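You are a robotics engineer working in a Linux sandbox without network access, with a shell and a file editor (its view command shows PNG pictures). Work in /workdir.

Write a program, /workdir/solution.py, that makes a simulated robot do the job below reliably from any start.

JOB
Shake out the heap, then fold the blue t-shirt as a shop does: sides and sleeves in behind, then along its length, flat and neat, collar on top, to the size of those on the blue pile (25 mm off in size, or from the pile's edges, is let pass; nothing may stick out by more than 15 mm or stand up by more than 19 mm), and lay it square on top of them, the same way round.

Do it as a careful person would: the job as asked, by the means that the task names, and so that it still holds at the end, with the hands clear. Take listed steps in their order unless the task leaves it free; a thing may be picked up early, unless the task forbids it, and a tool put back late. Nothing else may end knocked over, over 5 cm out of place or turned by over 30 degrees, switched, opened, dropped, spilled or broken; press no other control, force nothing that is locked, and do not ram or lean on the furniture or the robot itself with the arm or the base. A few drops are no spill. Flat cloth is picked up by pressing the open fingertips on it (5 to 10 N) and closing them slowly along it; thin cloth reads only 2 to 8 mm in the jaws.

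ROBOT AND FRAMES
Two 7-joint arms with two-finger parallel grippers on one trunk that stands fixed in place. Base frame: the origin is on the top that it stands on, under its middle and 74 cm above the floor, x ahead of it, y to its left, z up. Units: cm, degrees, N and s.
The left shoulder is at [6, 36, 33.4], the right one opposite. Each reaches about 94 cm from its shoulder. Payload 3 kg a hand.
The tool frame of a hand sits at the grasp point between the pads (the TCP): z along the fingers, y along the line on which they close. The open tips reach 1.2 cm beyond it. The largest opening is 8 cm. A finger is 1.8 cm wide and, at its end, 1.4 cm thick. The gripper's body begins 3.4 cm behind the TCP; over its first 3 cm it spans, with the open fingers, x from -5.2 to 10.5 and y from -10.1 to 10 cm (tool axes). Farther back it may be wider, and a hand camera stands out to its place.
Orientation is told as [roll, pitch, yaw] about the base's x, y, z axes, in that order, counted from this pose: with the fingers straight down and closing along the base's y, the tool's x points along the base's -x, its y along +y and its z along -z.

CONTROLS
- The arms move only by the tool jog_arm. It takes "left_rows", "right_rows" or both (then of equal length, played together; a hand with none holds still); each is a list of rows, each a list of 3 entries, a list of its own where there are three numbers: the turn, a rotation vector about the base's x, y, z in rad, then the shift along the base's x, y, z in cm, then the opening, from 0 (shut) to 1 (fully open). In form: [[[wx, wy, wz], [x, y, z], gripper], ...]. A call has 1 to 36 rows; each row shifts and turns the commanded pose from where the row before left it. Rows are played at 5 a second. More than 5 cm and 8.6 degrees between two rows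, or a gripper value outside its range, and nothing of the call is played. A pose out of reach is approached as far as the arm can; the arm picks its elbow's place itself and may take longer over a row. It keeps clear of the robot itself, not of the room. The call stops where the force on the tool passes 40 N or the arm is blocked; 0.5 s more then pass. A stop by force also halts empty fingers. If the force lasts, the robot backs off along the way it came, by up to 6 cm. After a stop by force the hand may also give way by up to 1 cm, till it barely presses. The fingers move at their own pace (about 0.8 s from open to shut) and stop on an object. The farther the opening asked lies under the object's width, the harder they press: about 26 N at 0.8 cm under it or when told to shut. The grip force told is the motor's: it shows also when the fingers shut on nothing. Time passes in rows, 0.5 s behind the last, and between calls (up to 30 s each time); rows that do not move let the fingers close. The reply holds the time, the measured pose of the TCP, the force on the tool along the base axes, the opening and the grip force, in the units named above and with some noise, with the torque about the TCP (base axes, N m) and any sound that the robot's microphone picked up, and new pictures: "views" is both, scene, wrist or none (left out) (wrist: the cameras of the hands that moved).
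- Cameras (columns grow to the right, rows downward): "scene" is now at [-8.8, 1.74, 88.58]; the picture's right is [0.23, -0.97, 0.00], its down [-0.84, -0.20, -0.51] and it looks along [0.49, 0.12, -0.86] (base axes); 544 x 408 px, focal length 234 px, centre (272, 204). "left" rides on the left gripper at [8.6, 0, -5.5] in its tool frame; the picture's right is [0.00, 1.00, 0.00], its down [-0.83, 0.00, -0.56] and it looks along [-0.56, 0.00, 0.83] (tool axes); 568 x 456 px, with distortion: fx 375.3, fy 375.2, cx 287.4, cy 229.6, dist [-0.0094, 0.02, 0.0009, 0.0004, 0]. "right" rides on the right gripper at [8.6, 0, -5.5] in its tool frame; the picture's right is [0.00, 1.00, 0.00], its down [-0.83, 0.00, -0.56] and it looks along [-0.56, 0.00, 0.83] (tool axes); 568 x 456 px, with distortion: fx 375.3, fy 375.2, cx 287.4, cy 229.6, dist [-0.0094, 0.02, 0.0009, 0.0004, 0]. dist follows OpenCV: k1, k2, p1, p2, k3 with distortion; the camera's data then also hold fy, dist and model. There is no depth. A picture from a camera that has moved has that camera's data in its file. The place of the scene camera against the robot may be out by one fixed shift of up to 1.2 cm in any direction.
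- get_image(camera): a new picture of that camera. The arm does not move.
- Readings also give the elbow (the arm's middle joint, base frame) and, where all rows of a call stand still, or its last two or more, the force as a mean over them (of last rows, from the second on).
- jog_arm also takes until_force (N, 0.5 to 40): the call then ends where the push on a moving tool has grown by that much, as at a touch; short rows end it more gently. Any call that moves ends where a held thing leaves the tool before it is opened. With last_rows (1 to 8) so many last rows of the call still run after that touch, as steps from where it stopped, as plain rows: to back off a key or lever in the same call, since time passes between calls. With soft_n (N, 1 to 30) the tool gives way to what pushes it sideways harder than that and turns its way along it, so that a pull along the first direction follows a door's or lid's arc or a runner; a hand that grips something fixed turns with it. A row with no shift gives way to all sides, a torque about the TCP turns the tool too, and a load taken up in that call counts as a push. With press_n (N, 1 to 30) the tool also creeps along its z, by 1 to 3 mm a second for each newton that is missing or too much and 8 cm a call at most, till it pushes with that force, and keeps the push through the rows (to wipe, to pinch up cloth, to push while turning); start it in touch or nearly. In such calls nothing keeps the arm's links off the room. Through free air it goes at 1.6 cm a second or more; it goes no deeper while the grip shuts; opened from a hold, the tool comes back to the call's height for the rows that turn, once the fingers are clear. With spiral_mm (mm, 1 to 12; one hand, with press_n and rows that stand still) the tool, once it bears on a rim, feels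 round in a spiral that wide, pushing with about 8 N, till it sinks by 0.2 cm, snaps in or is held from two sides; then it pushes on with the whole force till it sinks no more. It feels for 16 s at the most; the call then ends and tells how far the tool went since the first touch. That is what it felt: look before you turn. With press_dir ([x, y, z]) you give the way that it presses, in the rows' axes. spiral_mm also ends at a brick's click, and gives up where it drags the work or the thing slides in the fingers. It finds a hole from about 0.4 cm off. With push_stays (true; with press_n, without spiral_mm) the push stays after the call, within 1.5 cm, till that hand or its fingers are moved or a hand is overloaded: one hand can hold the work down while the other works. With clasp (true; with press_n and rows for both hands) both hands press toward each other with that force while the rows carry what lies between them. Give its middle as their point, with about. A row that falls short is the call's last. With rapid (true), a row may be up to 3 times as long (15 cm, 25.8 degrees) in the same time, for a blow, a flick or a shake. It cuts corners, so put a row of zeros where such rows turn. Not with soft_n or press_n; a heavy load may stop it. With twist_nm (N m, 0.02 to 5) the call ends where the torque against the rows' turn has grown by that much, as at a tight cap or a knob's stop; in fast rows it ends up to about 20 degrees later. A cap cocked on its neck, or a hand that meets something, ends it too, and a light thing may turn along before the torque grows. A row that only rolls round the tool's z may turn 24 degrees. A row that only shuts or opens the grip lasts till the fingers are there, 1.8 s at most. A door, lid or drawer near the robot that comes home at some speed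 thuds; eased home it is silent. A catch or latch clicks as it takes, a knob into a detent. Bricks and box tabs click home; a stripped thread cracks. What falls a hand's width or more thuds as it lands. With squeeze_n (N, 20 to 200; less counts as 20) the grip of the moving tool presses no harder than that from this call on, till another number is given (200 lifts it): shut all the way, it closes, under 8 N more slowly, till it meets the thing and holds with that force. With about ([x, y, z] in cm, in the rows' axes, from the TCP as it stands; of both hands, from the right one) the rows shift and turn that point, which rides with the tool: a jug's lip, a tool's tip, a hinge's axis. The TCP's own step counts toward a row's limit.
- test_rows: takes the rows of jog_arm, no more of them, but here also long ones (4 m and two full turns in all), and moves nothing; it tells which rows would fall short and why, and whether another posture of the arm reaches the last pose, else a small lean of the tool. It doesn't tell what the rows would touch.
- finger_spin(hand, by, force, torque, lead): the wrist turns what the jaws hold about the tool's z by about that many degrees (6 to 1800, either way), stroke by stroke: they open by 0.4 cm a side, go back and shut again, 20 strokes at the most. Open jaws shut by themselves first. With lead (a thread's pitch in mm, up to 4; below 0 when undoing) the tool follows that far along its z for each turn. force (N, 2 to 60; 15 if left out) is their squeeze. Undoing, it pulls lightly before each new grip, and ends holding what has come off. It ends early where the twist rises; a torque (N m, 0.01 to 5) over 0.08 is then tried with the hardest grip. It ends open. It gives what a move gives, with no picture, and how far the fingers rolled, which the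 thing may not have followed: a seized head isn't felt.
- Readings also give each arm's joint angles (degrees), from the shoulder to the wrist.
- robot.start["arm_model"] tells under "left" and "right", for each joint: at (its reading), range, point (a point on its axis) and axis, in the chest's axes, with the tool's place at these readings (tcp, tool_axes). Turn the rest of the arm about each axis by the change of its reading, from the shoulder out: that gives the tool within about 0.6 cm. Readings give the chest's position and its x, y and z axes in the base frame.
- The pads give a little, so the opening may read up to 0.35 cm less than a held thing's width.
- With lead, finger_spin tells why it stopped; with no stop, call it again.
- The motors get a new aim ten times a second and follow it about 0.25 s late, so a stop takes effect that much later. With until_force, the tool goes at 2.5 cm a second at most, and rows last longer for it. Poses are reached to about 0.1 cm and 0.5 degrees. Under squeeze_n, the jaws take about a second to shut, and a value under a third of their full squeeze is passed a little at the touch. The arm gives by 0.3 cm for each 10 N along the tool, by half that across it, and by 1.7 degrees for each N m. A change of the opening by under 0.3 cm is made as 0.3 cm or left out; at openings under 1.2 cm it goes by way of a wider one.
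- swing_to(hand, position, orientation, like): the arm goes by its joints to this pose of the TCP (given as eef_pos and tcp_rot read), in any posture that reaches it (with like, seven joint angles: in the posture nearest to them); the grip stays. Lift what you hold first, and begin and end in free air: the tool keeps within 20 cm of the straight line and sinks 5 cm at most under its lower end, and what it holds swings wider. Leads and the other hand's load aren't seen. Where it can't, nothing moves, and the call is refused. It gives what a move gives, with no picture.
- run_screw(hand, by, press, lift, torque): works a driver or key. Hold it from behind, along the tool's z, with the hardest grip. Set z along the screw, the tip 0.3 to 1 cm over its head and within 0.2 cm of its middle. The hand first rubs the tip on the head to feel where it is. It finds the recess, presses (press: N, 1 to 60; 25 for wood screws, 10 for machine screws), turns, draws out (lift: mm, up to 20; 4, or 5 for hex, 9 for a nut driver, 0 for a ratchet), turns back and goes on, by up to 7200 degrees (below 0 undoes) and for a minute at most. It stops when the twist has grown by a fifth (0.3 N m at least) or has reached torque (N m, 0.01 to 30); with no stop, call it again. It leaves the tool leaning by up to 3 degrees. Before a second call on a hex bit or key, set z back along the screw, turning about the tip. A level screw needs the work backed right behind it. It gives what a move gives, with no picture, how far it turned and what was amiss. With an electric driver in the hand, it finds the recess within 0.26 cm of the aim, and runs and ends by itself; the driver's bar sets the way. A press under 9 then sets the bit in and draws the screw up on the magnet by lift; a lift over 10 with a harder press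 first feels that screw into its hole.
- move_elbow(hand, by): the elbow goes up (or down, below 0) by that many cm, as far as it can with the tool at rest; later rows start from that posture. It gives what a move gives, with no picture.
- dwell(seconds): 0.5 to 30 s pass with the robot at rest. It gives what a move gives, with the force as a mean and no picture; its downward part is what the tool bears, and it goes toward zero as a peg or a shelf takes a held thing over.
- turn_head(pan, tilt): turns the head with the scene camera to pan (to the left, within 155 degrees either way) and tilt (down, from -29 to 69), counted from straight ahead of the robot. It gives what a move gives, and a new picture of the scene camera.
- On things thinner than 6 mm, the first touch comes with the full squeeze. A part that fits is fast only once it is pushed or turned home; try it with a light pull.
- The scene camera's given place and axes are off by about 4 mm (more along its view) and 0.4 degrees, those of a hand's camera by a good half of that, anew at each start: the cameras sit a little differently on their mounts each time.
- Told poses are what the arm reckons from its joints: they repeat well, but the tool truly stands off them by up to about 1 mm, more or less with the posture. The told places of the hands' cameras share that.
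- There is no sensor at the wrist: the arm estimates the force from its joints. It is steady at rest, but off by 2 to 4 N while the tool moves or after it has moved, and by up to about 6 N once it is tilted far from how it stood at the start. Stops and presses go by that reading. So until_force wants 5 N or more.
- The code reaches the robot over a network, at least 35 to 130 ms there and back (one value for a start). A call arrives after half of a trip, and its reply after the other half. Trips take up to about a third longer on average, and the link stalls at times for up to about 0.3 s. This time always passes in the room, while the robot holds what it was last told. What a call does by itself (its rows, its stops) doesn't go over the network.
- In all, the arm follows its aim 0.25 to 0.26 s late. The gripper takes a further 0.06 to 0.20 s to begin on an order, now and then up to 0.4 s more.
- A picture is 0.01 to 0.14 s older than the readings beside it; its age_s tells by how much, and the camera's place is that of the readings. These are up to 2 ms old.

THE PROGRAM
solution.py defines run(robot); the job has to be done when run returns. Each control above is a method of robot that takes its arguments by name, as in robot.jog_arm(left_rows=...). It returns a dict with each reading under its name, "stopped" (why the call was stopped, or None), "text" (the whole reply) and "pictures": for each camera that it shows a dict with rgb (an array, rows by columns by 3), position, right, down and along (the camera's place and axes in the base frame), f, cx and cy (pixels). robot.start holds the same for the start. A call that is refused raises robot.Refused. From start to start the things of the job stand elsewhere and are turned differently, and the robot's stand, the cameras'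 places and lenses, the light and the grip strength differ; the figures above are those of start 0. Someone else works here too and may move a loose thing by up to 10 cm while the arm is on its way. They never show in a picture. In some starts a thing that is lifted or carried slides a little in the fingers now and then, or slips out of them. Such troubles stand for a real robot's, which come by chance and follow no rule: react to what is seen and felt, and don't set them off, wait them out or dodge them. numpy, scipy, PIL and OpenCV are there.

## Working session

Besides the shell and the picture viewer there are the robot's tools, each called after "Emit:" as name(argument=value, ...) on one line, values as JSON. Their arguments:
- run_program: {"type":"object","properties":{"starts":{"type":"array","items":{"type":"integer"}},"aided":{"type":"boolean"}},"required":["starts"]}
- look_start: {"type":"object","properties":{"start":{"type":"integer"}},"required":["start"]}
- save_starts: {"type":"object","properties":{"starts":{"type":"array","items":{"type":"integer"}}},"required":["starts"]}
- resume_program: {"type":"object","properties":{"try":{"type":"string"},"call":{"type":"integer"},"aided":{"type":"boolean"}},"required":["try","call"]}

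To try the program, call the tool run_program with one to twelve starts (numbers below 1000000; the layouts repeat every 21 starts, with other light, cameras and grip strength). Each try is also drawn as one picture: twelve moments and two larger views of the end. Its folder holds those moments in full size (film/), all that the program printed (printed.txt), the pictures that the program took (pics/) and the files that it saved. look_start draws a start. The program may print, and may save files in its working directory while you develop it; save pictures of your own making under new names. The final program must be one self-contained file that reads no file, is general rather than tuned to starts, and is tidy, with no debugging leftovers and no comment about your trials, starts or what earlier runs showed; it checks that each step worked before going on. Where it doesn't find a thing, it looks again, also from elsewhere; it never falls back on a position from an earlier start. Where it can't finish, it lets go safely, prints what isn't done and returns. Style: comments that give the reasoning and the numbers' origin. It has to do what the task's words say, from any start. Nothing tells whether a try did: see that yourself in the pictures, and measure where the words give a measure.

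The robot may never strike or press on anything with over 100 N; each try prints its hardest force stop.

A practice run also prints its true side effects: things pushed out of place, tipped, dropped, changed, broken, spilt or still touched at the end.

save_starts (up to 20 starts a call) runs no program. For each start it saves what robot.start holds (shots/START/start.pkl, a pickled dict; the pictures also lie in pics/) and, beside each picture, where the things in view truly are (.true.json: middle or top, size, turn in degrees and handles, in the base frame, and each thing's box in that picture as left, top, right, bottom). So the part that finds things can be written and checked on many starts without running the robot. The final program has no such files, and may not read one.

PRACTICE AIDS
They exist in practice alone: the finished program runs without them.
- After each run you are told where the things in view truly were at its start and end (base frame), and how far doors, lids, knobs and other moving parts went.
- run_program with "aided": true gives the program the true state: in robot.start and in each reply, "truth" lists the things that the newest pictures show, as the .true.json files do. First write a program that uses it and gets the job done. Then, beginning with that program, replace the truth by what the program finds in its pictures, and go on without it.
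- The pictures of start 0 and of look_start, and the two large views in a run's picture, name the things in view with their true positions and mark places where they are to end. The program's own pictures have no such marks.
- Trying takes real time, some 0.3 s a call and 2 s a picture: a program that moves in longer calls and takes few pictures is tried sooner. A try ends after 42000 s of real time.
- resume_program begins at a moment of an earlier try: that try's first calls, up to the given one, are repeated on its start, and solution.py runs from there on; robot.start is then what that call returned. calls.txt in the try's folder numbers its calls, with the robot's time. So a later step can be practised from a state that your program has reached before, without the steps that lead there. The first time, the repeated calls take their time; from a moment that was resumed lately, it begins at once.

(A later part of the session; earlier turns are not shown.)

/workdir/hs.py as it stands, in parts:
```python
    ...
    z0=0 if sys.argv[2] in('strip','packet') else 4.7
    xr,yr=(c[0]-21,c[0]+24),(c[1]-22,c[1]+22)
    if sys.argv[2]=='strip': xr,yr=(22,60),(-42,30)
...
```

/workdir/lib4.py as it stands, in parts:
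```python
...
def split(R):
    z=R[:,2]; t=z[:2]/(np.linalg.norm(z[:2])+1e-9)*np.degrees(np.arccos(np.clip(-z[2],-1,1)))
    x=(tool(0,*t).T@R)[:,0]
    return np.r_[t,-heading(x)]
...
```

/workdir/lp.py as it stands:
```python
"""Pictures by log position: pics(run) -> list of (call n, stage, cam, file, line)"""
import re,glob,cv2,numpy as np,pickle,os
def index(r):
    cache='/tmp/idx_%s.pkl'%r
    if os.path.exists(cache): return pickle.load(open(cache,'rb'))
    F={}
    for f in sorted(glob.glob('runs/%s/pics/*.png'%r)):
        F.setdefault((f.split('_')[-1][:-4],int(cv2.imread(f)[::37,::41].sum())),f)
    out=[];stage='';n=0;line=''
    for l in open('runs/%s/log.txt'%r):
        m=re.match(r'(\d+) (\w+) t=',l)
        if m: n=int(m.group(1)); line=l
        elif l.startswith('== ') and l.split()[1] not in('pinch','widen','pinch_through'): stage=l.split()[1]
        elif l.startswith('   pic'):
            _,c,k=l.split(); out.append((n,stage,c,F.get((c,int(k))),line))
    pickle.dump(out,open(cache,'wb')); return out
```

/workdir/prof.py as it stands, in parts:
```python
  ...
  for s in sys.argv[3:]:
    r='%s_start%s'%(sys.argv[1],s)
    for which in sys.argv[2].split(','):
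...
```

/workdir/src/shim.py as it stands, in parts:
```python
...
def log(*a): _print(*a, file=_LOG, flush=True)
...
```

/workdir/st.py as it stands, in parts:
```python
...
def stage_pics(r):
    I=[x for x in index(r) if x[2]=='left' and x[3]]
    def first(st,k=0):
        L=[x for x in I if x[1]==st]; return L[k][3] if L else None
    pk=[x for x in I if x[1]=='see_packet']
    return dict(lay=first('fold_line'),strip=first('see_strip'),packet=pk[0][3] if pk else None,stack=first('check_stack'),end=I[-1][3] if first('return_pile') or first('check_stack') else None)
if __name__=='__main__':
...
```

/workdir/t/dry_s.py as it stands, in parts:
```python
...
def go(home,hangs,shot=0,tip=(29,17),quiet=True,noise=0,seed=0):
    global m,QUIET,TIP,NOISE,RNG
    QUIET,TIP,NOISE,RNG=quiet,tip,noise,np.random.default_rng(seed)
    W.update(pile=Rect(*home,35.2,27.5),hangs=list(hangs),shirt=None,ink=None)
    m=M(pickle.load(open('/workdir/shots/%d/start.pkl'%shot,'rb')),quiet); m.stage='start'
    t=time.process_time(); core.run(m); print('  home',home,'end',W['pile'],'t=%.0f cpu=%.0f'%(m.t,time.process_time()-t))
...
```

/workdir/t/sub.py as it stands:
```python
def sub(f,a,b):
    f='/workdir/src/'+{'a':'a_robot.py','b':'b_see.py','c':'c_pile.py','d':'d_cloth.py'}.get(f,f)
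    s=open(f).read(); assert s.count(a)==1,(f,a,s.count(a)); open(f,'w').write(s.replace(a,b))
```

```bash
cd /workdir/t; python3 -c "
from sub import sub
sub('d','(26, max(depth - 20, 20), -42)','(28, max(depth - 19, 20), -42)')
"; cd ..; ./mk src/shim.py; rm -rf src_021; cp -r src src_021; cd t; python3 -c "
from dry_s import *
go(((35.1,51.9),1.7),['diagonal','side'],noise=0.4)" | tail -3
```

```text
137 t=277 return_pile  ('top_z None', None)
The shirt lies folded on the pile.
  home ((35.1, 51.9), 1.7) end Rect(33.9 51.6 a=1.3 35.2x27.5) t=277 cpu=16
```

Emit:
run_program(starts=[0,1,3,6,9,12,13,14,17,18,19,20], aided=true)

```text
start 0: the program ran to its end; ended at 200 s after 57 calls; force stops 1, the hardest at 40 N; side effects: open day tee is still touched; picture: runs/021_start0/film.png
truly, at the start (base frame, cm): blue t-shirt middle [43.8, 10.8, 4.4], its own corners (two of the hem, then the upper outer ends) [[42.9, 20.2, 0.4], [45.6, 9.8, 0.2], [31.2, 18.9, 1.2], [49.7, 17.7, 0.1]], the middle of its top edge [40.6, -0.1, 0.5], 12% lying open
truly, at the end (base frame, cm): blue t-shirt middle [47.7, -5.7, 20.9], its own corners (two of the hem, then the upper outer ends) [[50.8, -26.4, 37.2], [57.1, -31.6, 7.2], [25.7, -5.8, 0.5], [50.0, 20.9, 38.8]], the middle of its top edge [52.1, 17.6, 6.8], 22% lying open
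  7 t=22 pick_up right 
Taking hold again: the left hand has no cloth
Taking hold again: the right hand has no cloth
CAP

start 1: the program ran to its end; ended at 211 s after 62 calls; force stops 0; side effects: open day tee is still touched; picture: runs/021_start1/film.png
truly, at the start (base frame, cm): blue t-shirt middle [39.2, 9.2, 4.4], its own corners (two of the hem, then the upper outer ends) [[40.1, -0.2, 0.4], [37.4, 10.2, 0.2], [51.8, 1.1, 1.2], [33.3, 2.3, 0.1]], the middle of its top edge [42.4, 20.1, 0.5], 12% lying open
truly, at the end (base frame, cm): blue t-shirt middle [29.7, 11.3, 4.8], its own corners (two of the hem, then the upper outer ends) [[26.9, 36.8, 31.2], [36.8, 18.4, 1.5], [22.6, -23.2, 1.4], [46.8, 22.7, 1.4]], the middle of its top edge [30.9, -6.5, 0.2], 28% lying open; folded blue t-shirt middle [34.9, 62.1, 3.7], turned 95.0 degrees; folded blue t-shirt middle [34.5, 61.2, 1.7], turned 93.0 degrees; shirt board middle [35.0, 61.8, 0.4], turned 94.0 degrees
  7 t=22 pick_up right 
Taking hold again: the left hand has no cloth
CAP

start 3: the program ran to its end; ended at 321 s after 113 calls; force stops 1, the hardest at 49 N; side effects: shirt board was pushed out of place; picture: runs/021_start3/film.png
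truly, at the start (base frame, cm): blue t-shirt middle [43.8, 10.8, 4.4], its own corners (two of the hem, then the upper outer ends) [[42.9, 20.2, 0.4], [45.6, 9.8, 0.2], [31.2, 18.9, 1.2], [49.7, 17.7, 0.1]], the middle of its top edge [40.6, -0.1, 0.5], 12% lying open
truly, at the end (base frame, cm): blue t-shirt middle [43.8, 26.4, 5.8], its own corners (two of the hem, then the upper outer ends) [[43.8, 11.3, 5.6], [36.0, 8.1, 5.8], [51.7, 22.9, 5.7], [39.1, 16.1, 5.7]], the middle of its top edge [41.4, 10.4, 5.5], 26% lying open; folded blue t-shirt middle [42.8, 23.7, 3.7], turned -179.0 degrees; folded blue t-shirt middle [43.2, 23.1, 1.7], turned 178.0 degrees; shirt board middle [42.6, 25.6, 0.4], turned 172.0 degrees
  7 t=25 pick_up right 
 27 t=96 fold_line {'left': array([43.3, 23.5]), 'right': array([ 36.8, -33.2])} 
 33 t=108 pinch_through {'left': 0, 'right': 0} [0.37, 0.44]
flare 2.5
flare 0.25
FLAW the shirt is not as wide as the pile
 43 t=138 see_strip (Rect(39.9 -23.2 a=89.3 34.4x23.3), array([1.8, 0.3])) ('top_z 2.8', None)
 52 t=166 pinch_through {'left': 1, 'right': 0} [0.74, 0.67]
 59 t=187 see_packet Rect(40.1 -1.7 a=82.5 0.0x25.0) top_z 5.0
 79 t=244 see_packet Rect(40.2 -1.7 a=82.5 0.0x25.1) top_z 5.0
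 85 t=263 pinch_through {'left': 0, 'right': 0} [0.74, 0.81]
CAP

start 6: the program ran to its end; ended at 294 s after 98 calls; force stops 0; side effects: shirt board was pushed out of place; open day tee is still touched; picture: runs/021_start6/film.png
truly, at the start (base frame, cm): blue t-shirt middle [39.2, 9.2, 4.4], its own corners (two of the hem, then the upper outer ends) [[40.1, -0.2, 0.4], [37.4, 10.2, 0.2], [51.8, 1.1, 1.2], [33.3, 2.3, 0.1]], the middle of its top edge [42.4, 20.1, 0.5], 12% lying open
truly, at the end (base frame, cm): blue t-shirt middle [41.4, -14.6, 1.5], its own corners (two of the hem, then the upper outer ends) [[51.8, -22.5, 0.1], [40.9, -18.5, 0.1], [43.7, -23.9, 1.1], [36.5, -20.1, 3.0]], the middle of its top edge [44.2, -30.4, 0.2], 26% lying open; folded blue t-shirt middle [41.7, 24.4, 3.7], turned -178.0 degrees; folded blue t-shirt middle [42.2, 23.9, 1.7], turned 179.0 degrees; shirt board middle [41.5, 26.4, 0.4], turned 174.0 degrees
  7 t=18 pick_up right 
 37 t=117 fold_line {'left': array([47. , 16.2]), 'right': array([ 36. , -37.8])} 
 41 t=126 pinch_through {'left': 0, 'right': 0} [0.42, 0.34]
flare 0.0
 48 t=145 see_strip (Rect(40.6 -23.5 a=89.4 34.6x26.0), array([ 1.8, -0.4])) ('top_z 3.6', None)
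 61 t=186 pinch_through {'left': 0, 'right': 2} [0.76, 0.68]
 68 t=205 see_packet Rect(40.7 -1.4 a=100.0 0.0x27.3) top_z 5.6
 94 t=278 see_packet Rect(40.7 -1.3 a=100.7 0.0x27.1) top_z 5.6
CAP

start 9: the program ran to its end; ended at 198 s after 50 calls; force stops 0; side effects: open day tee is still touched; picture: runs/021_start9/film.png
truly, at the start (base frame, cm): blue t-shirt middle [39.2, 9.2, 4.4], its own corners (two of the hem, then the upper outer ends) [[40.1, -0.2, 0.4], [37.4, 10.2, 0.2], [51.8, 1.1, 1.2], [33.3, 2.3, 0.1]], the middle of its top edge [42.4, 20.1, 0.5], 12% lying open
truly, at the end (base frame, cm): blue t-shirt middle [32.9, 4.0, 3.1], its own corners (two of the hem, then the upper outer ends) [[27.8, 37.7, 25.3], [42.2, 9.8, 0.1], [21.0, -28.6, 1.5], [48.6, 15.8, 0.2]], the middle of its top edge [42.7, -17.5, 0.2], 39% lying open; folded blue t-shirt middle [32.0, 61.4, 3.7], turned 100.0 degrees; folded blue t-shirt middle [31.8, 60.1, 1.7], turned 97.0 degrees
  7 t=23 pick_up right 
Taking hold again: the right hand has no cloth
Taking hold again: the left hand has no cloth
CAP

start 12: the program ran to its end; ended at 339 s after 133 calls; force stops 1, the hardest at 50 N; side effects: shirt board was pushed out of place; shirt board is still touched; picture: runs/021_start12/film.png
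truly, at the start (base frame, cm): blue t-shirt middle [43.8, 10.8, 4.4], its own corners (two of the hem, then the upper outer ends) [[42.9, 20.2, 0.4], [45.6, 9.8, 0.2], [31.2, 18.9, 1.2], [49.7, 17.7, 0.1]], the middle of its top edge [40.6, -0.1, 0.5], 12% lying open
truly, at the end (base frame, cm): blue t-shirt middle [36.9, 57.3, 5.9], its own corners (two of the hem, then the upper outer ends) [[23.6, 50.4, 5.5], [18.7, 58.0, 5.9], [30.8, 51.9, 5.8], [27.6, 59.2, 6.5]], the middle of its top edge [20.6, 55.5, 5.5], 28% lying open; shirt board middle [32.8, 56.0, 0.4], turned 106.0 degrees; folded blue t-shirt middle [34.3, 57.1, 1.7], turned 102.0 degrees; folded blue t-shirt middle [34.4, 57.8, 3.7], turned 105.0 degrees
  7 t=18 pick_up right 
 27 t=83 fold_line {'left': array([48.3, 20.5]), 'right': array([ 38. , -35.8])} 
 32 t=94 pinch_through {'left': 0, 'right': 0} [0.35, 0.32]
flare 0.5
FLAW the shirt is not as wide as the pile
 40 t=113 see_strip (Rect(41.2 -23.3 a=90.0 34.5x25.0), array([2.3, 0.9])) ('top_z 2.5', None)
 45 t=130 pinch_through {'left': 0, 'right': 0} [0.71, 0.64]
 52 t=147 see_packet Rect(41.1 -3.1 a=90.7 0.0x26.7) top_z 4.5
 79 t=215 see_packet Rect(41.1 -3.1 a=90.7 0.0x26.7) top_z 4.5
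 85 t=232 pinch_through {'left': 0, 'right': 0} [0.69, 0.76]
122 t=302 check_stack  ['top_z 8.1', 'top_z 8.1', 'top_z 8.1']
CAP

start 13: the program ran to its end; ended at 291 s after 92 calls; force stops 0; side effects: shirt board was pushed out of place; open day tee is still touched; picture: runs/021_start13/film.png
truly, at the start (base frame, cm): blue t-shirt middle [39.2, 9.2, 4.4], its own corners (two of the hem, then the upper outer ends) [[40.1, -0.2, 0.4], [37.4, 10.2, 0.2], [51.8, 1.1, 1.2], [33.3, 2.3, 0.1]], the middle of its top edge [42.4, 20.1, 0.5], 12% lying open
truly, at the end (base frame, cm): blue t-shirt middle [40.7, -17.0, 1.5], its own corners (two of the hem, then the upper outer ends) [[47.1, -15.2, 0.1], [41.0, -18.2, 0.1], [46.0, -24.3, 2.1], [35.0, -23.4, 2.9]], the middle of its top edge [40.5, -33.1, 0.2], 24% lying open; folded blue t-shirt middle [41.0, 21.6, 3.7], turned -179.0 degrees; folded blue t-shirt middle [41.4, 21.1, 1.7], turned 178.0 degrees; shirt board middle [41.2, 23.3, 0.4], turned 172.0 degrees
  7 t=22 pick_up right 
 35 t=127 fold_line {'left': array([48., 20.]), 'right': array([ 36.2, -36.8])} 
 39 t=142 pinch_through {'left': 0, 'right': 0} [0.35, 0.32]
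flare 0.75
 47 t=162 see_strip (Rect(41.0 -24.0 a=88.5 34.3x25.5), array([1.5, 0.2])) ('top_z 2.9', None)
 52 t=179 pinch_through {'left': 0, 'right': 0} [0.58, 0.58]
 60 t=198 see_packet Rect(41.5 -3.8 a=89.9 0.0x26.8) top_z 4.4
 86 t=268 see_packet Rect(41.7 -3.9 a=89.4 0.0x26.9) top_z 4.4
CAP

start 14: the program ran to its end; ended at 268 s after 91 calls; force stops 1, the hardest at 53 N; side effects: shirt board was pushed out of place; picture: runs/021_start14/film.png
truly, at the start (base frame, cm): blue t-shirt middle [43.8, 10.8, 4.4], its own corners (two of the hem, then the upper outer ends) [[42.9, 20.2, 0.4], [45.6, 9.8, 0.2], [31.2, 18.9, 1.2], [49.7, 17.7, 0.1]], the middle of its top edge [40.6, -0.1, 0.5], 12% lying open
truly, at the end (base frame, cm): blue t-shirt middle [41.8, 24.7, 5.9], its own corners (two of the hem, then the upper outer ends) [[40.7, 10.0, 6.1], [32.4, 7.3, 5.7], [48.2, 20.6, 5.6], [34.9, 15.5, 6.0]], the middle of its top edge [40.0, 8.9, 6.3], 26% lying open; folded blue t-shirt middle [41.6, 22.4, 3.7], turned -180.0 degrees; folded blue t-shirt middle [42.0, 21.9, 1.7], turned 178.0 degrees; shirt board middle [41.5, 24.5, 0.4], turned 173.0 degrees
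  7 t=17 pick_up right 
 27 t=87 fold_line {'left': array([43.5, 22. ]), 'right': array([ 37.5, -32.2])} 
 31 t=101 pinch_through {'left': 0, 'right': 0} [0.33, 0.31]
flare 2.75
flare 0.75
FLAW the shirt is not as wide as the pile
 42 t=130 see_strip (Rect(40.6 -23.2 a=89.8 34.1x23.3), array([ 1.7, -0.7])) ('top_z 3.1', None)
 51 t=161 pinch_through {'left': 1, 'right': 0} [0.82, 0.54]
 58 t=177 see_packet Rect(40.4 -2.7 a=85.4 0.0x24.6) top_z 4.5
 78 t=232 see_packet Rect(40.4 -2.6 a=86.2 0.0x24.7) top_z 4.5
 84 t=248 pinch_through {'left': 0, 'right': 0} [0.81, 0.78]
CAP

start 17: the program ran to its end; ended at 222 s after 64 calls; force stops 0; side effects: open day tee is still touched; picture: runs/021_start17/film.png
truly, at the start (base frame, cm): blue t-shirt middle [43.8, 10.8, 4.4], its own corners (two of the hem, then the upper outer ends) [[42.9, 20.2, 0.4], [45.6, 9.8, 0.2], [31.2, 18.9, 1.2], [49.7, 17.7, 0.1]], the middle of its top edge [40.6, -0.1, 0.5], 12% lying open
truly, at the end (base frame, cm): blue t-shirt middle [30.6, 6.1, 3.9], its own corners (two of the hem, then the upper outer ends) [[28.2, 34.8, 28.8], [40.0, 14.2, 0.8], [23.7, -29.9, 0.5], [48.3, 18.0, 0.7]], the middle of its top edge [35.5, -13.7, 0.2], 33% lying open; folded blue t-shirt middle [32.0, 58.6, 3.7], turned 85.0 degrees; folded blue t-shirt middle [31.5, 58.8, 1.7], turned 83.0 degrees
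  7 t=22 pick_up right 
 27 t=98 fold_line {'left': array([44.5, 22. ]), 'right': array([ 38.2, -34.5])} 
 32 t=109 pinch_through {'left': 0, 'right': 0} [0.39, 0.31]
FLAW the hem was not caught by both layers
Attempt 1 failed: the hem was not caught by both layers
CAP

start 18: the program ran to its end; ended at 208 s after 61 calls; force stops 0; side effects: open day tee is still touched; picture: runs/021_start18/film.png
truly, at the start (base frame, cm): blue t-shirt middle [39.2, 9.2, 4.4], its own corners (two of the hem, then the upper outer ends) [[40.1, -0.2, 0.4], [37.4, 10.2, 0.2], [51.8, 1.1, 1.2], [33.3, 2.3, 0.1]], the middle of its top edge [42.4, 20.1, 0.5], 12% lying open
truly, at the end (base frame, cm): blue t-shirt middle [30.8, 14.4, 5.1], its own corners (two of the hem, then the upper outer ends) [[19.6, -20.4, 0.3], [39.2, -19.3, 0.2], [42.6, 34.3, 0.9], [23.2, 32.6, 1.0]], the middle of its top edge [26.7, 34.3, 22.3], 35% lying open; folded blue t-shirt middle [33.3, 52.5, 3.7], turned 89.0 degrees; folded blue t-shirt middle [32.8, 52.3, 1.7], turned 86.0 degrees; shirt board middle [33.4, 52.3, 0.4], turned 88.0 degrees
  7 t=18 pick_up right 
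CAP

start 19: the program ran to its end; ended at 323 s after 114 calls; force stops 0; side effects: shirt board was pushed out of place; picture: runs/021_start19/film.png
truly, at the start (base frame, cm): blue t-shirt middle [43.8, 10.8, 4.4], its own corners (two of the hem, then the upper outer ends) [[42.9, 20.2, 0.4], [45.6, 9.8, 0.2], [31.2, 18.9, 1.2], [49.7, 17.7, 0.1]], the middle of its top edge [40.6, -0.1, 0.5], 12% lying open
truly, at the end (base frame, cm): blue t-shirt middle [41.3, 25.2, 5.9], its own corners (two of the hem, then the upper outer ends) [[43.7, 13.5, 5.6], [36.8, 10.6, 5.4], [47.1, 19.8, 5.6], [36.2, 18.0, 6.3]], the middle of its top edge [38.3, 8.6, 4.9], 28% lying open; folded blue t-shirt middle [41.0, 22.8, 3.7], turned 178.0 degrees; folded blue t-shirt middle [41.1, 22.3, 1.7], turned 176.0 degrees; shirt board middle [41.0, 23.8, 0.4], turned 169.0 degrees
  7 t=25 pick_up right 
 27 t=108 fold_line {'left': array([44.8, 22.8]), 'right': array([ 38.8, -32.2])} 
 31 t=118 pinch_through {'left': 0, 'right': 0} [0.37, 0.27]
flare 0.5
 39 t=138 see_strip (Rect(41.5 -22.8 a=89.5 34.3x25.8), array([0.1, 0.3])) ('top_z 3.2', None)
 44 t=152 pinch_through {'left': 0, 'right': 0} [0.7, 0.59]
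 52 t=171 see_packet Rect(41.6 -2.5 a=90.0 0.0x27.1) top_z 4.5
 80 t=246 see_packet Rect(41.7 -2.5 a=90.0 0.0x27.3) top_z 4.5
 86 t=267 pinch_through {'left': 0, 'right': 0} [0.65, 0.7]
CAP

start 20: the program ran to its end; ended at 380 s after 149 calls; force stops 0; side effects: none; picture: runs/021_start20/film.png
truly, at the start (base frame, cm): blue t-shirt middle [43.8, 10.8, 4.4], its own corners (two of the hem, then the upper outer ends) [[42.9, 20.2, 0.4], [45.6, 9.8, 0.2], [31.2, 18.9, 1.2], [49.7, 17.7, 0.1]], the middle of its top edge [40.6, -0.1, 0.5], 12% lying open
truly, at the end (base frame, cm): blue t-shirt middle [35.3, 61.4, 5.9], its own corners (two of the hem, then the upper outer ends) [[21.1, 58.8, 5.2], [19.2, 65.2, 5.4], [25.8, 60.9, 5.2], [27.4, 66.0, 6.2]], the middle of its top edge [18.9, 64.2, 5.6], 27% lying open; folded blue t-shirt middle [33.6, 61.9, 3.7], turned 87.0 degrees; folded blue t-shirt middle [33.1, 62.0, 1.7], turned 84.0 degrees; shirt board middle [32.0, 60.5, 0.4], turned 93.0 degrees
  7 t=16 pick_up right 
 27 t=83 fold_line {'left': array([47.3, 21.8]), 'right': array([ 37.2, -34. ])} 
 32 t=93 pinch_through {'left': 0, 'right': 0} [0.37, 0.27]
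flare 0.5
FLAW the shirt is not as wide as the pile
 39 t=114 see_strip (Rect(40.9 -24.4 a=89.3 34.6x24.3), array([2.7, 1.3])) ('top_z 2.5', None)
 44 t=127 pinch_through {'left': 0, 'right': 0} [0.65, 0.65]
 51 t=145 see_packet Rect(40.8 -4.1 a=89.3 0.0x26.0) top_z 4.6
 78 t=220 see_packet Rect(40.8 -3.6 a=89.2 0.0x26.0) top_z 4.6
 84 t=238 pinch_through {'left': 0, 'right': 0} [0.82, 0.82]
123 t=311 check_stack  ['top_z 8.5', 'top_z 8.5', 'top_z 8.4']
149 t=380 return_pile  ('top_z 8.4', None)
The shirt lies folded on the pile.
```

```bash
cd /workdir; for s in 0 1 3 6 9 12 13 14 17 18 19 20; do echo "== $s"; grep -E "^--> (hold_up|widen)|^== change_corner|^== take_lowest|^== pick_up|^== lay_face|PRINT|^--> pinch None . \[[^]]*\] [0-9.]+ [-0-9.]+$" runs/021_start$s/log.txt | sed -e 's/np.float64//g' -e 's/^--> //' -e 's/^== //' -e "s/'left'/L/;s/'right'/R/" | cut -c1-90 | awk '{printf "%s | ", $0} /^hold_up/{print ""} END{print ""}' | cut -c1-330; done
```

```text
== 0
pick_up | pinch None r [31.2 15.9  1.9] 0.87 11.1 | take_lowest right | pinch None l [47.   0.7  1.2] 0.52 4.5 | PRINT Taking hold again: the left hand has no cloth | take_lowest right | pinch None l [45.9  4.   1.3] 0.38 3.7 | widen 76.65  | hold_up ('mirrored', (42.0)) {L: (0, 1.6), R: (2, 2.5)} | 
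change_corner right (-1, -0.6) 42.0 | pinch None r [ 25.4 -18.6   1.7] 0.49 8.1 | PRINT Taking hold again: the right hand has no cloth | take_lowest left | pinch None r [ 45.8 -24.7   1.4] 0.41 -0.4 | widen 77.03  | hold_up ('diagonal', (44.5)) {L: (0, 1.4), R: (2, 0.6)} | 
change_corner left (-1, 0.6) 44.5 | pinch None l [28.1 12.6  1.4] 0.46 6.9 | widen 76.55  | hold_up ('diagonal', (46.0)) {L: (3, 4.8), R: (2, 0.6)} | 
change_corner right (1, 0.35) 46.0 | pinch None r [51.2 22.3  1.6] 0.49 5.8 | widen 52.16  | hold_up ('other', (63.0)) {L: (3, 4.0), R: (0, 5.8)} | 
change_corner left (-1, 0.6) 63.0 | PRINT CAP | 
== 1
pick_up | pinch None r [51.3  3.8  1.7] 0.82 7.9 | take_lowest right | pinch None l [40.2 -6.   1.4] 0.46 6.2 | widen 69.84  | hold_up ('sleeves', (51.0)) {L: (3, 0.5), R: (2, 2.0)} | 
change_corner left (-1, 1) 51.0 | pinch None l [34.5 13.7  1.3] 0.38 4.6 | widen 77.11  | hold_up ('diagonal', (47.0)) {L: (0, 1.4), R: (2, 1.9)} | 
change_corner right (1, 0.35) 47.0 | pinch None r [51.5 14.5  1.5] 0.53 6.6 | widen 59.120000000000005  | PRINT Taking hold again: the left hand has no cloth | take_lowest right | pinch None l [50.7  0.1  1.2] 0.27 1.3 | widen 77.07  | hold_up ('diagonal', (53.0)) {L: (1, 0.5), R: (3, 0.9)} | 
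change_corner right (1, 0.35) 53.0 | pinch None r [48.  18.   1.4] 0.44 2.9 | widen 56.0  | hold_up ('side, back', (49.0)) {L: (1, 0.5), R: (2, 1.6)} | 
change_corner left (-1, 1) 49.0 | pinch None l [34.2 27.2  1.5] 0.46 3.7 | widen 76.78  | hold_up ('diagonal', (51.5)) {L: (0, 1.8), R: (2, 1.6)} | 
change_corner right (1, 0.35) 51.5 | PRINT CAP | 
== 3
pick_up | pinch None r [31.1 16.4  2. ] 0.78 15.4 | take_lowest right | pinch None l [47.6  1.2  1.3] 0.44 0.1 | widen 74.53999999999999  | hold_up ('diagonal', (47.0)) {L: (0, 1.9), R: (2, 2.3)} | 
change_corner right (1, 0.35) 47.0 | pinch None r [48.2 16.4  1.6] 0.41 8.9 | widen 57.74  | hold_up ('side, front', (46.0)) {L: (0, 2.0), R: (3, 1.6)} | 
lay_face_up | widen 63.39  | PRINT flare 2.5 | PRINT flare 0.25 | PRINT FLAW the shirt is not as wide as the pile | pinch None l [30.9 -6.   1.8] 0.78 6.4 | PRINT CAP | 
== 6
pick_up | pinch None r [51.3  3.6  1.8] 0.72 10.9 | take_lowest right | pinch None l [40.1 -7.2  1.5] 0.46 3.8 | widen 67.78  | hold_up ('sleeves', (48.0)) {L: (3, 1.4), R: (2, 1.6)} | 
change_corner left (-1, 1) 48.0 | pinch None l [29.8 18.7  1.5] 0.46 3.3 | widen 76.92  | hold_up ('diagonal', (46.0)) {L: (0, 0.7), R: (2, 1.6)} | 
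change_corner right (1, 0.35) 46.0 | pinch None r [50.5 12.8  1.6] 0.72 6.8 | widen 56.17  | hold_up ('side, front', (47.5)) {L: (0, 0.7), R: (3, 0.8)} | 
lay_face_up | widen 63.45  | PRINT flare 0.0 | pinch None r [50.8 -6.3  1.8] 0.49 4.2 | pinch None r [50.1 -6.2  1.8] 0.76 8.5 | PRINT CAP | 
== 9
pick_up | pinch None r [51.7  3.9  1.8] 0.73 11.1 | take_lowest right | pinch None l [39.5 -5.   1.5] 0.73 6.4 | widen 70.69999999999999  | hold_up ('other', (31.5)) {L: (3, 1.0), R: (2, 1.8)} | 
change_corner right (-1, -0.6) 31.5 | pinch None r [23.2  3.7  1.4] 0.42 4.8 | PRINT Taking hold again: the right hand has no cloth | take_lowest left | pinch None r [ 51.7 -13.9   1.3] 0.42 1.5 | widen 76.82  | hold_up ('other', (32.5)) {L: (3, 1.0), R: (2, 1.7)} | 
change_corner left (-1, 0.6) 32.5 | pinch None l [27.4  7.5  1.4] 0.32 0.3 | PRINT Taking hold again: the left hand has no cloth | take_lowest right | pinch None l [43.5  5.6  1.2] 0.4 -0.8 | widen 77.25  | hold_up ('diagonal', (44.5)) {L: (0, 1.7), R: (2, 1.7)} | 
change_corner right (1, 0.35) 44.5 | PRINT CAP | 
== 12
pick_up | pinch None r [31.6 16.1  1.8] 0.74 11.9 | take_lowest right | pinch None l [47.1 -1.6  1.3] 0.44 2.4 | widen 73.96000000000001  | hold_up ('diagonal', (44.0)) {L: (0, 3.0), R: (2, 2.0)} | 
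change_corner right (1, 0.35) 44.0 | pinch None r [47.  15.4  1.5] 0.62 6.5 | widen 54.33  | hold_up ('side, front', (45.5)) {L: (0, 3.0), R: (3, 1.6)} | 
lay_face_up | widen 63.379999999999995  | PRINT flare 0.5 | PRINT FLAW the shirt is not as wide as the pile | PRINT CAP | 
== 13
pick_up | pinch None r [51.7  3.6  1.9] 0.64 10.3 | take_lowest right | pinch None l [39.  -5.9  1.4] 0.46 5.0 | widen 70.16  | hold_up ('sleeves', (51.0)) {L: (3, 1.6), R: (2, 1.4)} | 
change_corner left (-1, 1) 51.0 | pinch None l [33.8 13.9  1.4] 0.41 2.9 | widen 76.94999999999999  | hold_up ('diagonal', (44.5)) {L: (0, 2.1), R: (2, 1.4)} | 
change_corner right (1, 0.35) 44.5 | pinch None r [50.8 15.3  1.6] 0.46 8.1 | widen 55.02  | hold_up ('side, front', (48.0)) {L: (0, 2.0), R: (3, 1.2)} | 
lay_face_up | widen 63.25  | PRINT flare 0.75 | PRINT CAP | 
== 14
pick_up | pinch None r [31.4 15.8  1.8] 0.85 11.2 | take_lowest right | pinch None l [48.8 -2.5  1.2] 0.4 0.1 | widen 74.46000000000001  | hold_up ('diagonal', (43.5)) {L: (0, 2.8), R: (2, 2.4)} | 
change_corner right (1, 0.35) 43.5 | pinch None r [48.2 14.8  1.5] 0.49 6.7 | widen 55.95  | hold_up ('side, front', (43.5)) {L: (0, 2.9), R: (3, 1.6)} | 
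lay_face_up | widen 63.22  | PRINT flare 2.75 | PRINT flare 0.75 | PRINT FLAW the shirt is not as wide as the pile | pinch None l [31.4 -6.2  1.8] 0.84 8.1 | PRINT CAP | 
== 17
pick_up | pinch None r [31.2 16.4  1.9] 0.7 13.1 | take_lowest right | pinch None l [51.2  2.4  1.2] 0.43 2.6 | widen 76.53  | hold_up ('diagonal', (42.5)) {L: (0, 1.2), R: (2, 2.0)} | 
change_corner right (1, 0.35) 42.5 | pinch None r [48.6 14.2  1.5] 0.66 7.3 | widen 55.4  | hold_up ('side, front', (43.0)) {L: (0, 1.2), R: (3, 1.7)} | 
lay_face_up | widen 63.26  | PRINT FLAW the hem was not caught by both layers | PRINT Attempt 1 failed: the hem was not caught by both layers | take_lowest right | pinch None l [45.8  5.   1.2] 0.35 2.6 | widen 77.01  | hold_up ('diagonal', (40.0)) {L: (1, 1.0), R: (3, 22.2)} | 
change_corner right (1, 0.35) 40.0 | pinch None r [47.   1.8  1.5] 0.47 9.3 | widen 60.85  | hold_up ('side, back', (46.0)) {L: (1, 1.1), R: (2, 3.2)} | 
change_corner left (-1, 1) 46.0 | pinch None l [30.2 27.5  1.6] 0.47 4.1 | widen 76.89  | hold_up ('diagonal', (47.5)) {L: (0, 1.2), R: (2, 3.1)} | 
change_corner right (1, 0.35) 47.5 | PRINT CAP | 
== 18
pick_up | pinch None r [51.4  4.   1.8] 0.86 9.2 | take_lowest right | pinch None l [39.  -5.5  1.2] 0.47 0.2 | widen 71.83000000000001  | hold_up ('diagonal', (51.0)) {L: (3, 0.8), R: (2, 2.1)} | 
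change_corner right (1, 0.35) 51.0 | pinch None r [53.7 20.   1.4] 0.4 3.1 | widen 60.84  | hold_up ('other', (69.0)) {L: (3, 0.9), R: (0, 1.3)} | 
change_corner left (-1, 0.6) 69.0 | pinch None l [31.9 -0.8  1.2] 0.36 1.5 | widen 76.83  | hold_up ('mirrored', (44.5)) {L: (2, 0.4), R: (0, 1.2)} | 
change_corner right (-1, -0.6) 44.5 | pinch None r [ 25.7 -14.    1.5] 0.4 0.0 | widen 74.93  | hold_up ('mirrored', (48.5)) {L: (2, 0.4), R: (3, 4.2)} | 
change_corner right (-1, -0.6) 48.5 | pinch None r [ 27.9 -23.9   1.5] 0.4 0.1 | widen 76.84  | hold_up ('mirrored', (43.5)) {L: (2, 0.3), R: (0, 2.3)} | 
change_corner left (-1, 0.6) 43.5 | pinch None l [35.1 13.1  1.6] 0.4 7.4 | widen 71.64  | hold_up ('diagonal', (46.5)) {L: (3, 28.2), R: (0, 2.4)} | 
change_corner right (1, 0.35) 46.5 | PRINT CAP | 
== 19
pick_up | pinch None r [31.8 16.5  1.8] 0.87 8.7 | take_lowest right | pinch None l [47.5 -1.9  1.2] 0.44 3.2 | widen 74.11  | hold_up ('diagonal', (42.0)) {L: (0, 1.7), R: (2, 1.5)} | 
change_corner right (1, 0.35) 42.0 | pinch None r [49.8 11.7  1.5] 0.65 7.6 | widen 56.07  | hold_up ('side, front', (44.5)) {L: (0, 1.8), R: (3, 1.6)} | 
lay_face_up | widen 63.150000000000006  | PRINT flare 0.5 | PRINT CAP | 
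== 20
pick_up | pinch None r [31.7 16.6  1.8] 0.78 7.9 | take_lowest right | pinch None l [46.8 -1.6  1.3] 0.41 2.3 | widen 74.53999999999999  | hold_up ('diagonal', (44.5)) {L: (0, 2.3), R: (2, 1.5)} | 
change_corner right (1, 0.35) 44.5 | pinch None r [47.9 15.3  1.6] 0.51 10.9 | widen 54.56  | hold_up ('side, front', (44.5)) {L: (0, 2.3), R: (3, 1.8)} | 
lay_face_up | widen 63.3  | PRINT flare 0.5 | PRINT FLAW the shirt is not as wide as the pile | PRINT The shirt lies folded on the pile. | 
```

```bash
cd /workdir; sed -i "s/stack=first('check_stack')/stack=first('check_stack')/" st.py; python3 st.py 021 3 14 19 20 12; cp /tmp/m.png /tmp/m1.png; python3 st.py 021 6 13 17; cp /tmp/m.png /tmp/m2.png
```

```text
(no output)
```

View /tmp/m1.png

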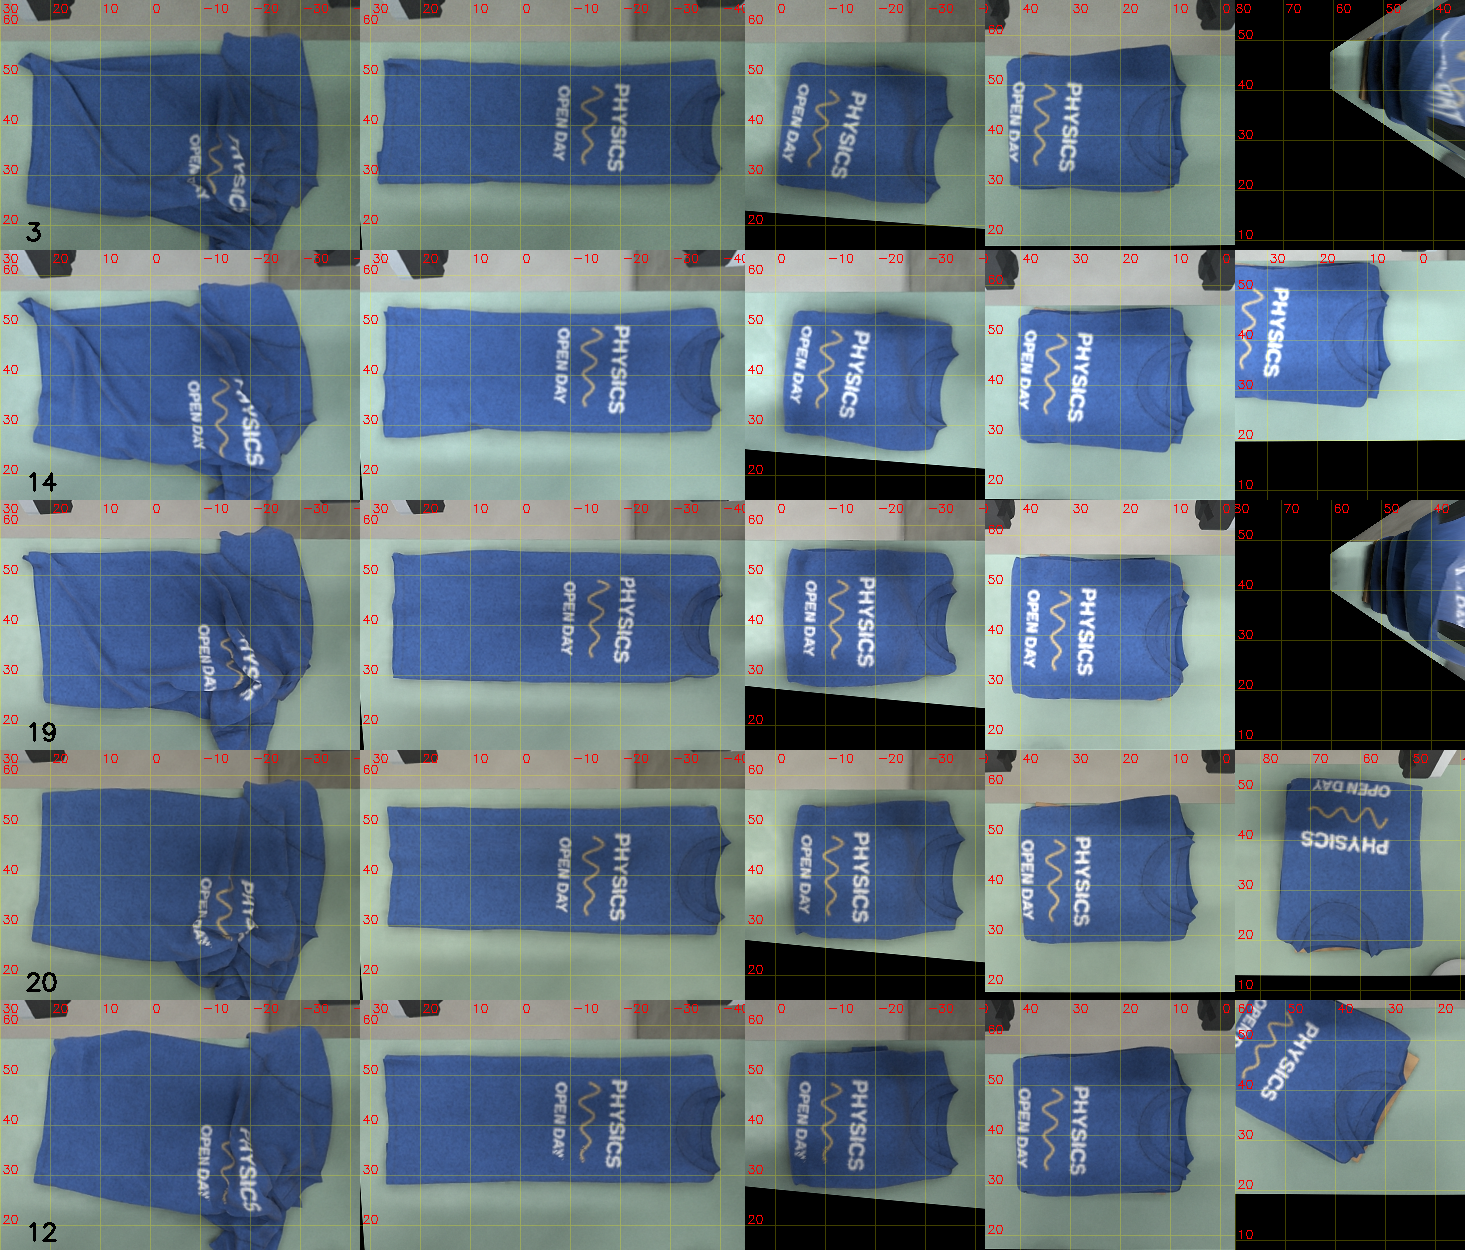

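View /tmp/m2.png

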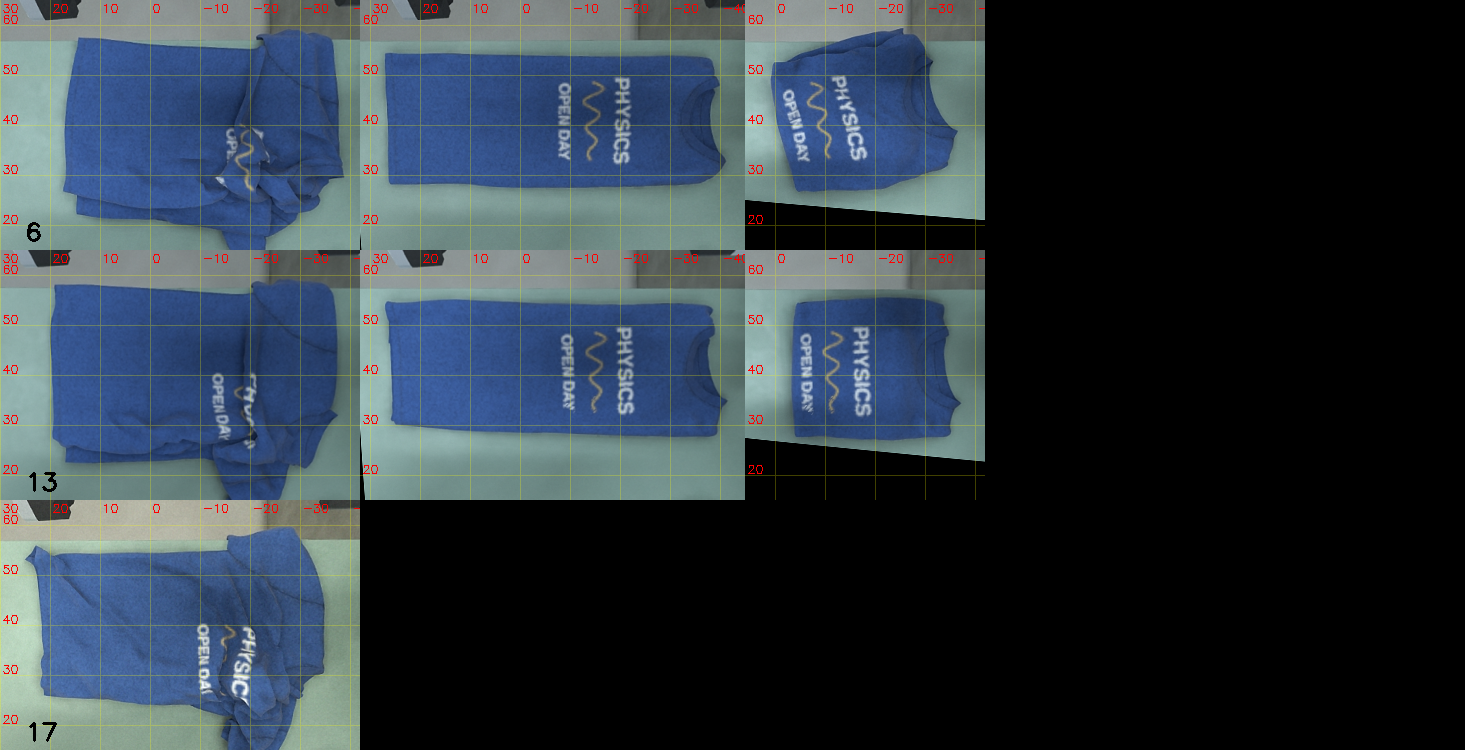

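```bash
cd /workdir; cat > sv.py <<'EOF'
"""side views: sv.py RUN name starts"""
import sys,cv2,numpy as np
from lp import index
rows=[]
for s in sys.argv[3:]:
    r='%s_start%s'%(sys.argv[1],s); I={x[0]:x[3] for x in index(r) if x[2]=='left'}; row=[]
    for name in sys.argv[2].split(','):
      for k in ('SIDE','END'):
        N=[int(l.split()[2]) for l in open('runs/%s/log.txt'%r) if l.startswith(k+' '+name)]
        im=cv2.imread(I[N[-1]])[::-1,::-1][60:340] if N else np.zeros((280,568,3),np.uint8)
        im=np.clip(255*(im/255.)**0.7,0,255).astype(np.uint8); cv2.putText(im,'%s %s'%(s,name),(5,20),0,0.6,(0,0,255),2); row.append(im)
    rows.append(np.hstack(row))
cv2.imwrite('/tmp/m.png',np.vstack(rows))
EOF
python3 sv.py 021 stack 3 12 14 19 20; for s in 3 12 14 19 20; do echo $s $(sed -n '/== draw_onto/,$p' runs/021_start$s/log.txt | grep -E "truth|^==" | grep -v "== pinch" | awk '/^==/{printf "%s ",$2} /truth/{match($0,/\] [0-9.]+ [0-9.]+ \[\[/); split(substr($0,RSTART+2,RLENGTH-4),a," "); if(a[2]!=p) printf "%s ",a[2]; p=a[2]}'); done
```

```text
3 draw_onto_pile 5.0 4.6 4.8 26.0 10.1 8.4 check_stack press_fold press_fold 8.2
12 draw_onto_pile 4.5 4.2 4.5 25.7 9.7 8.1 check_stack press_fold 8.2 8.1 press_fold return_pile slide_pile see_pile slide_pile
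14 draw_onto_pile 4.5 4.2 4.7 26.1 9.8 8.2 check_stack
19 draw_onto_pile 4.5 4.7 5.2 26.3 10.1 8.3 check_stack press_fold press_fold
20 draw_onto_pile 4.6 4.2 4.3 25.5 9.3 8.5 check_stack press_fold press_fold 8.4 8.5 8.4 return_pile slide_pile see_pile slide_pile see_pile slide_pile see_pile slide_pile see_pile
```

View /tmp/m.png

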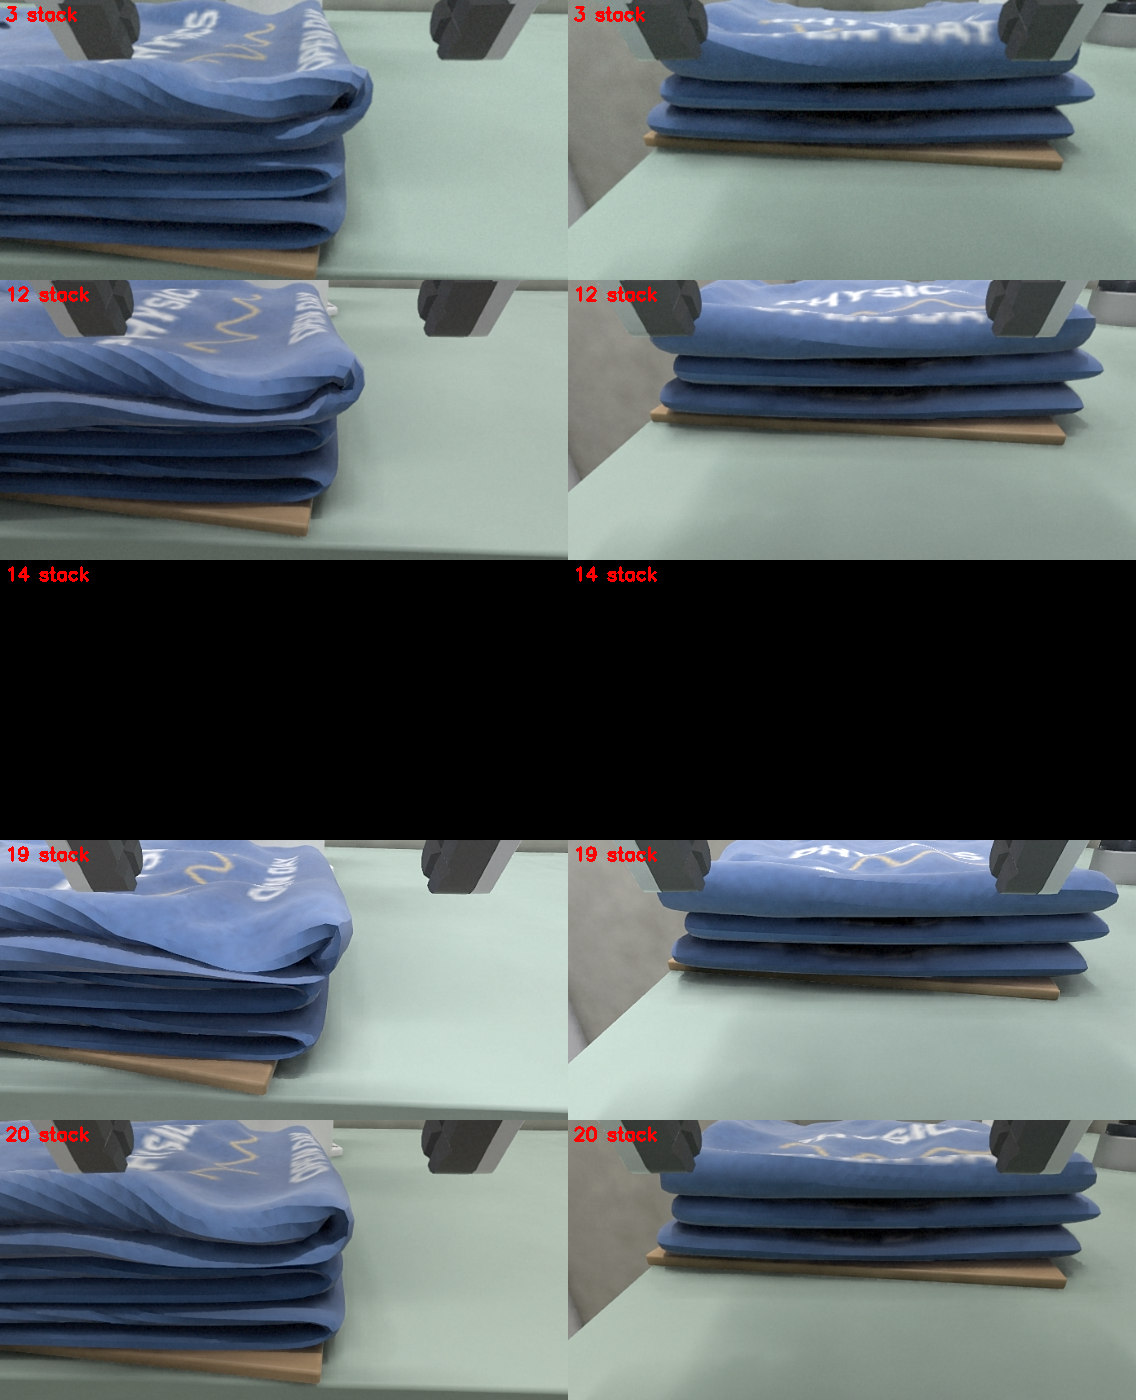

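```bash
cd /workdir; sed -i 's/xr,yr=(c\[0\]-21,c\[0\]+24),(c\[1\]-22,c\[1\]+22)/xr,yr=(c[0]-21,c[0]+24),(c[1]-26,c[1]+18)/' hs.py; python3 hs.py 021 stack 3 12 19 20; cp /tmp/m.png /tmp/m1.png; python3 hs.py 021 strip 3 12 19 20; python3 -c "
import cv2,numpy as np
a=cv2.imread('/tmp/m1.png'); b=cv2.imread('/tmp/m.png'); w=max(a.shape[1],b.shape[1])
f=lambda x:np.pad(x,((0,0),(0,w-x.shape[1]),(0,0)))
cv2.imwrite('/tmp/m.png',np.vstack([f(a),f(b)]))"
```

```text
(no output)
```

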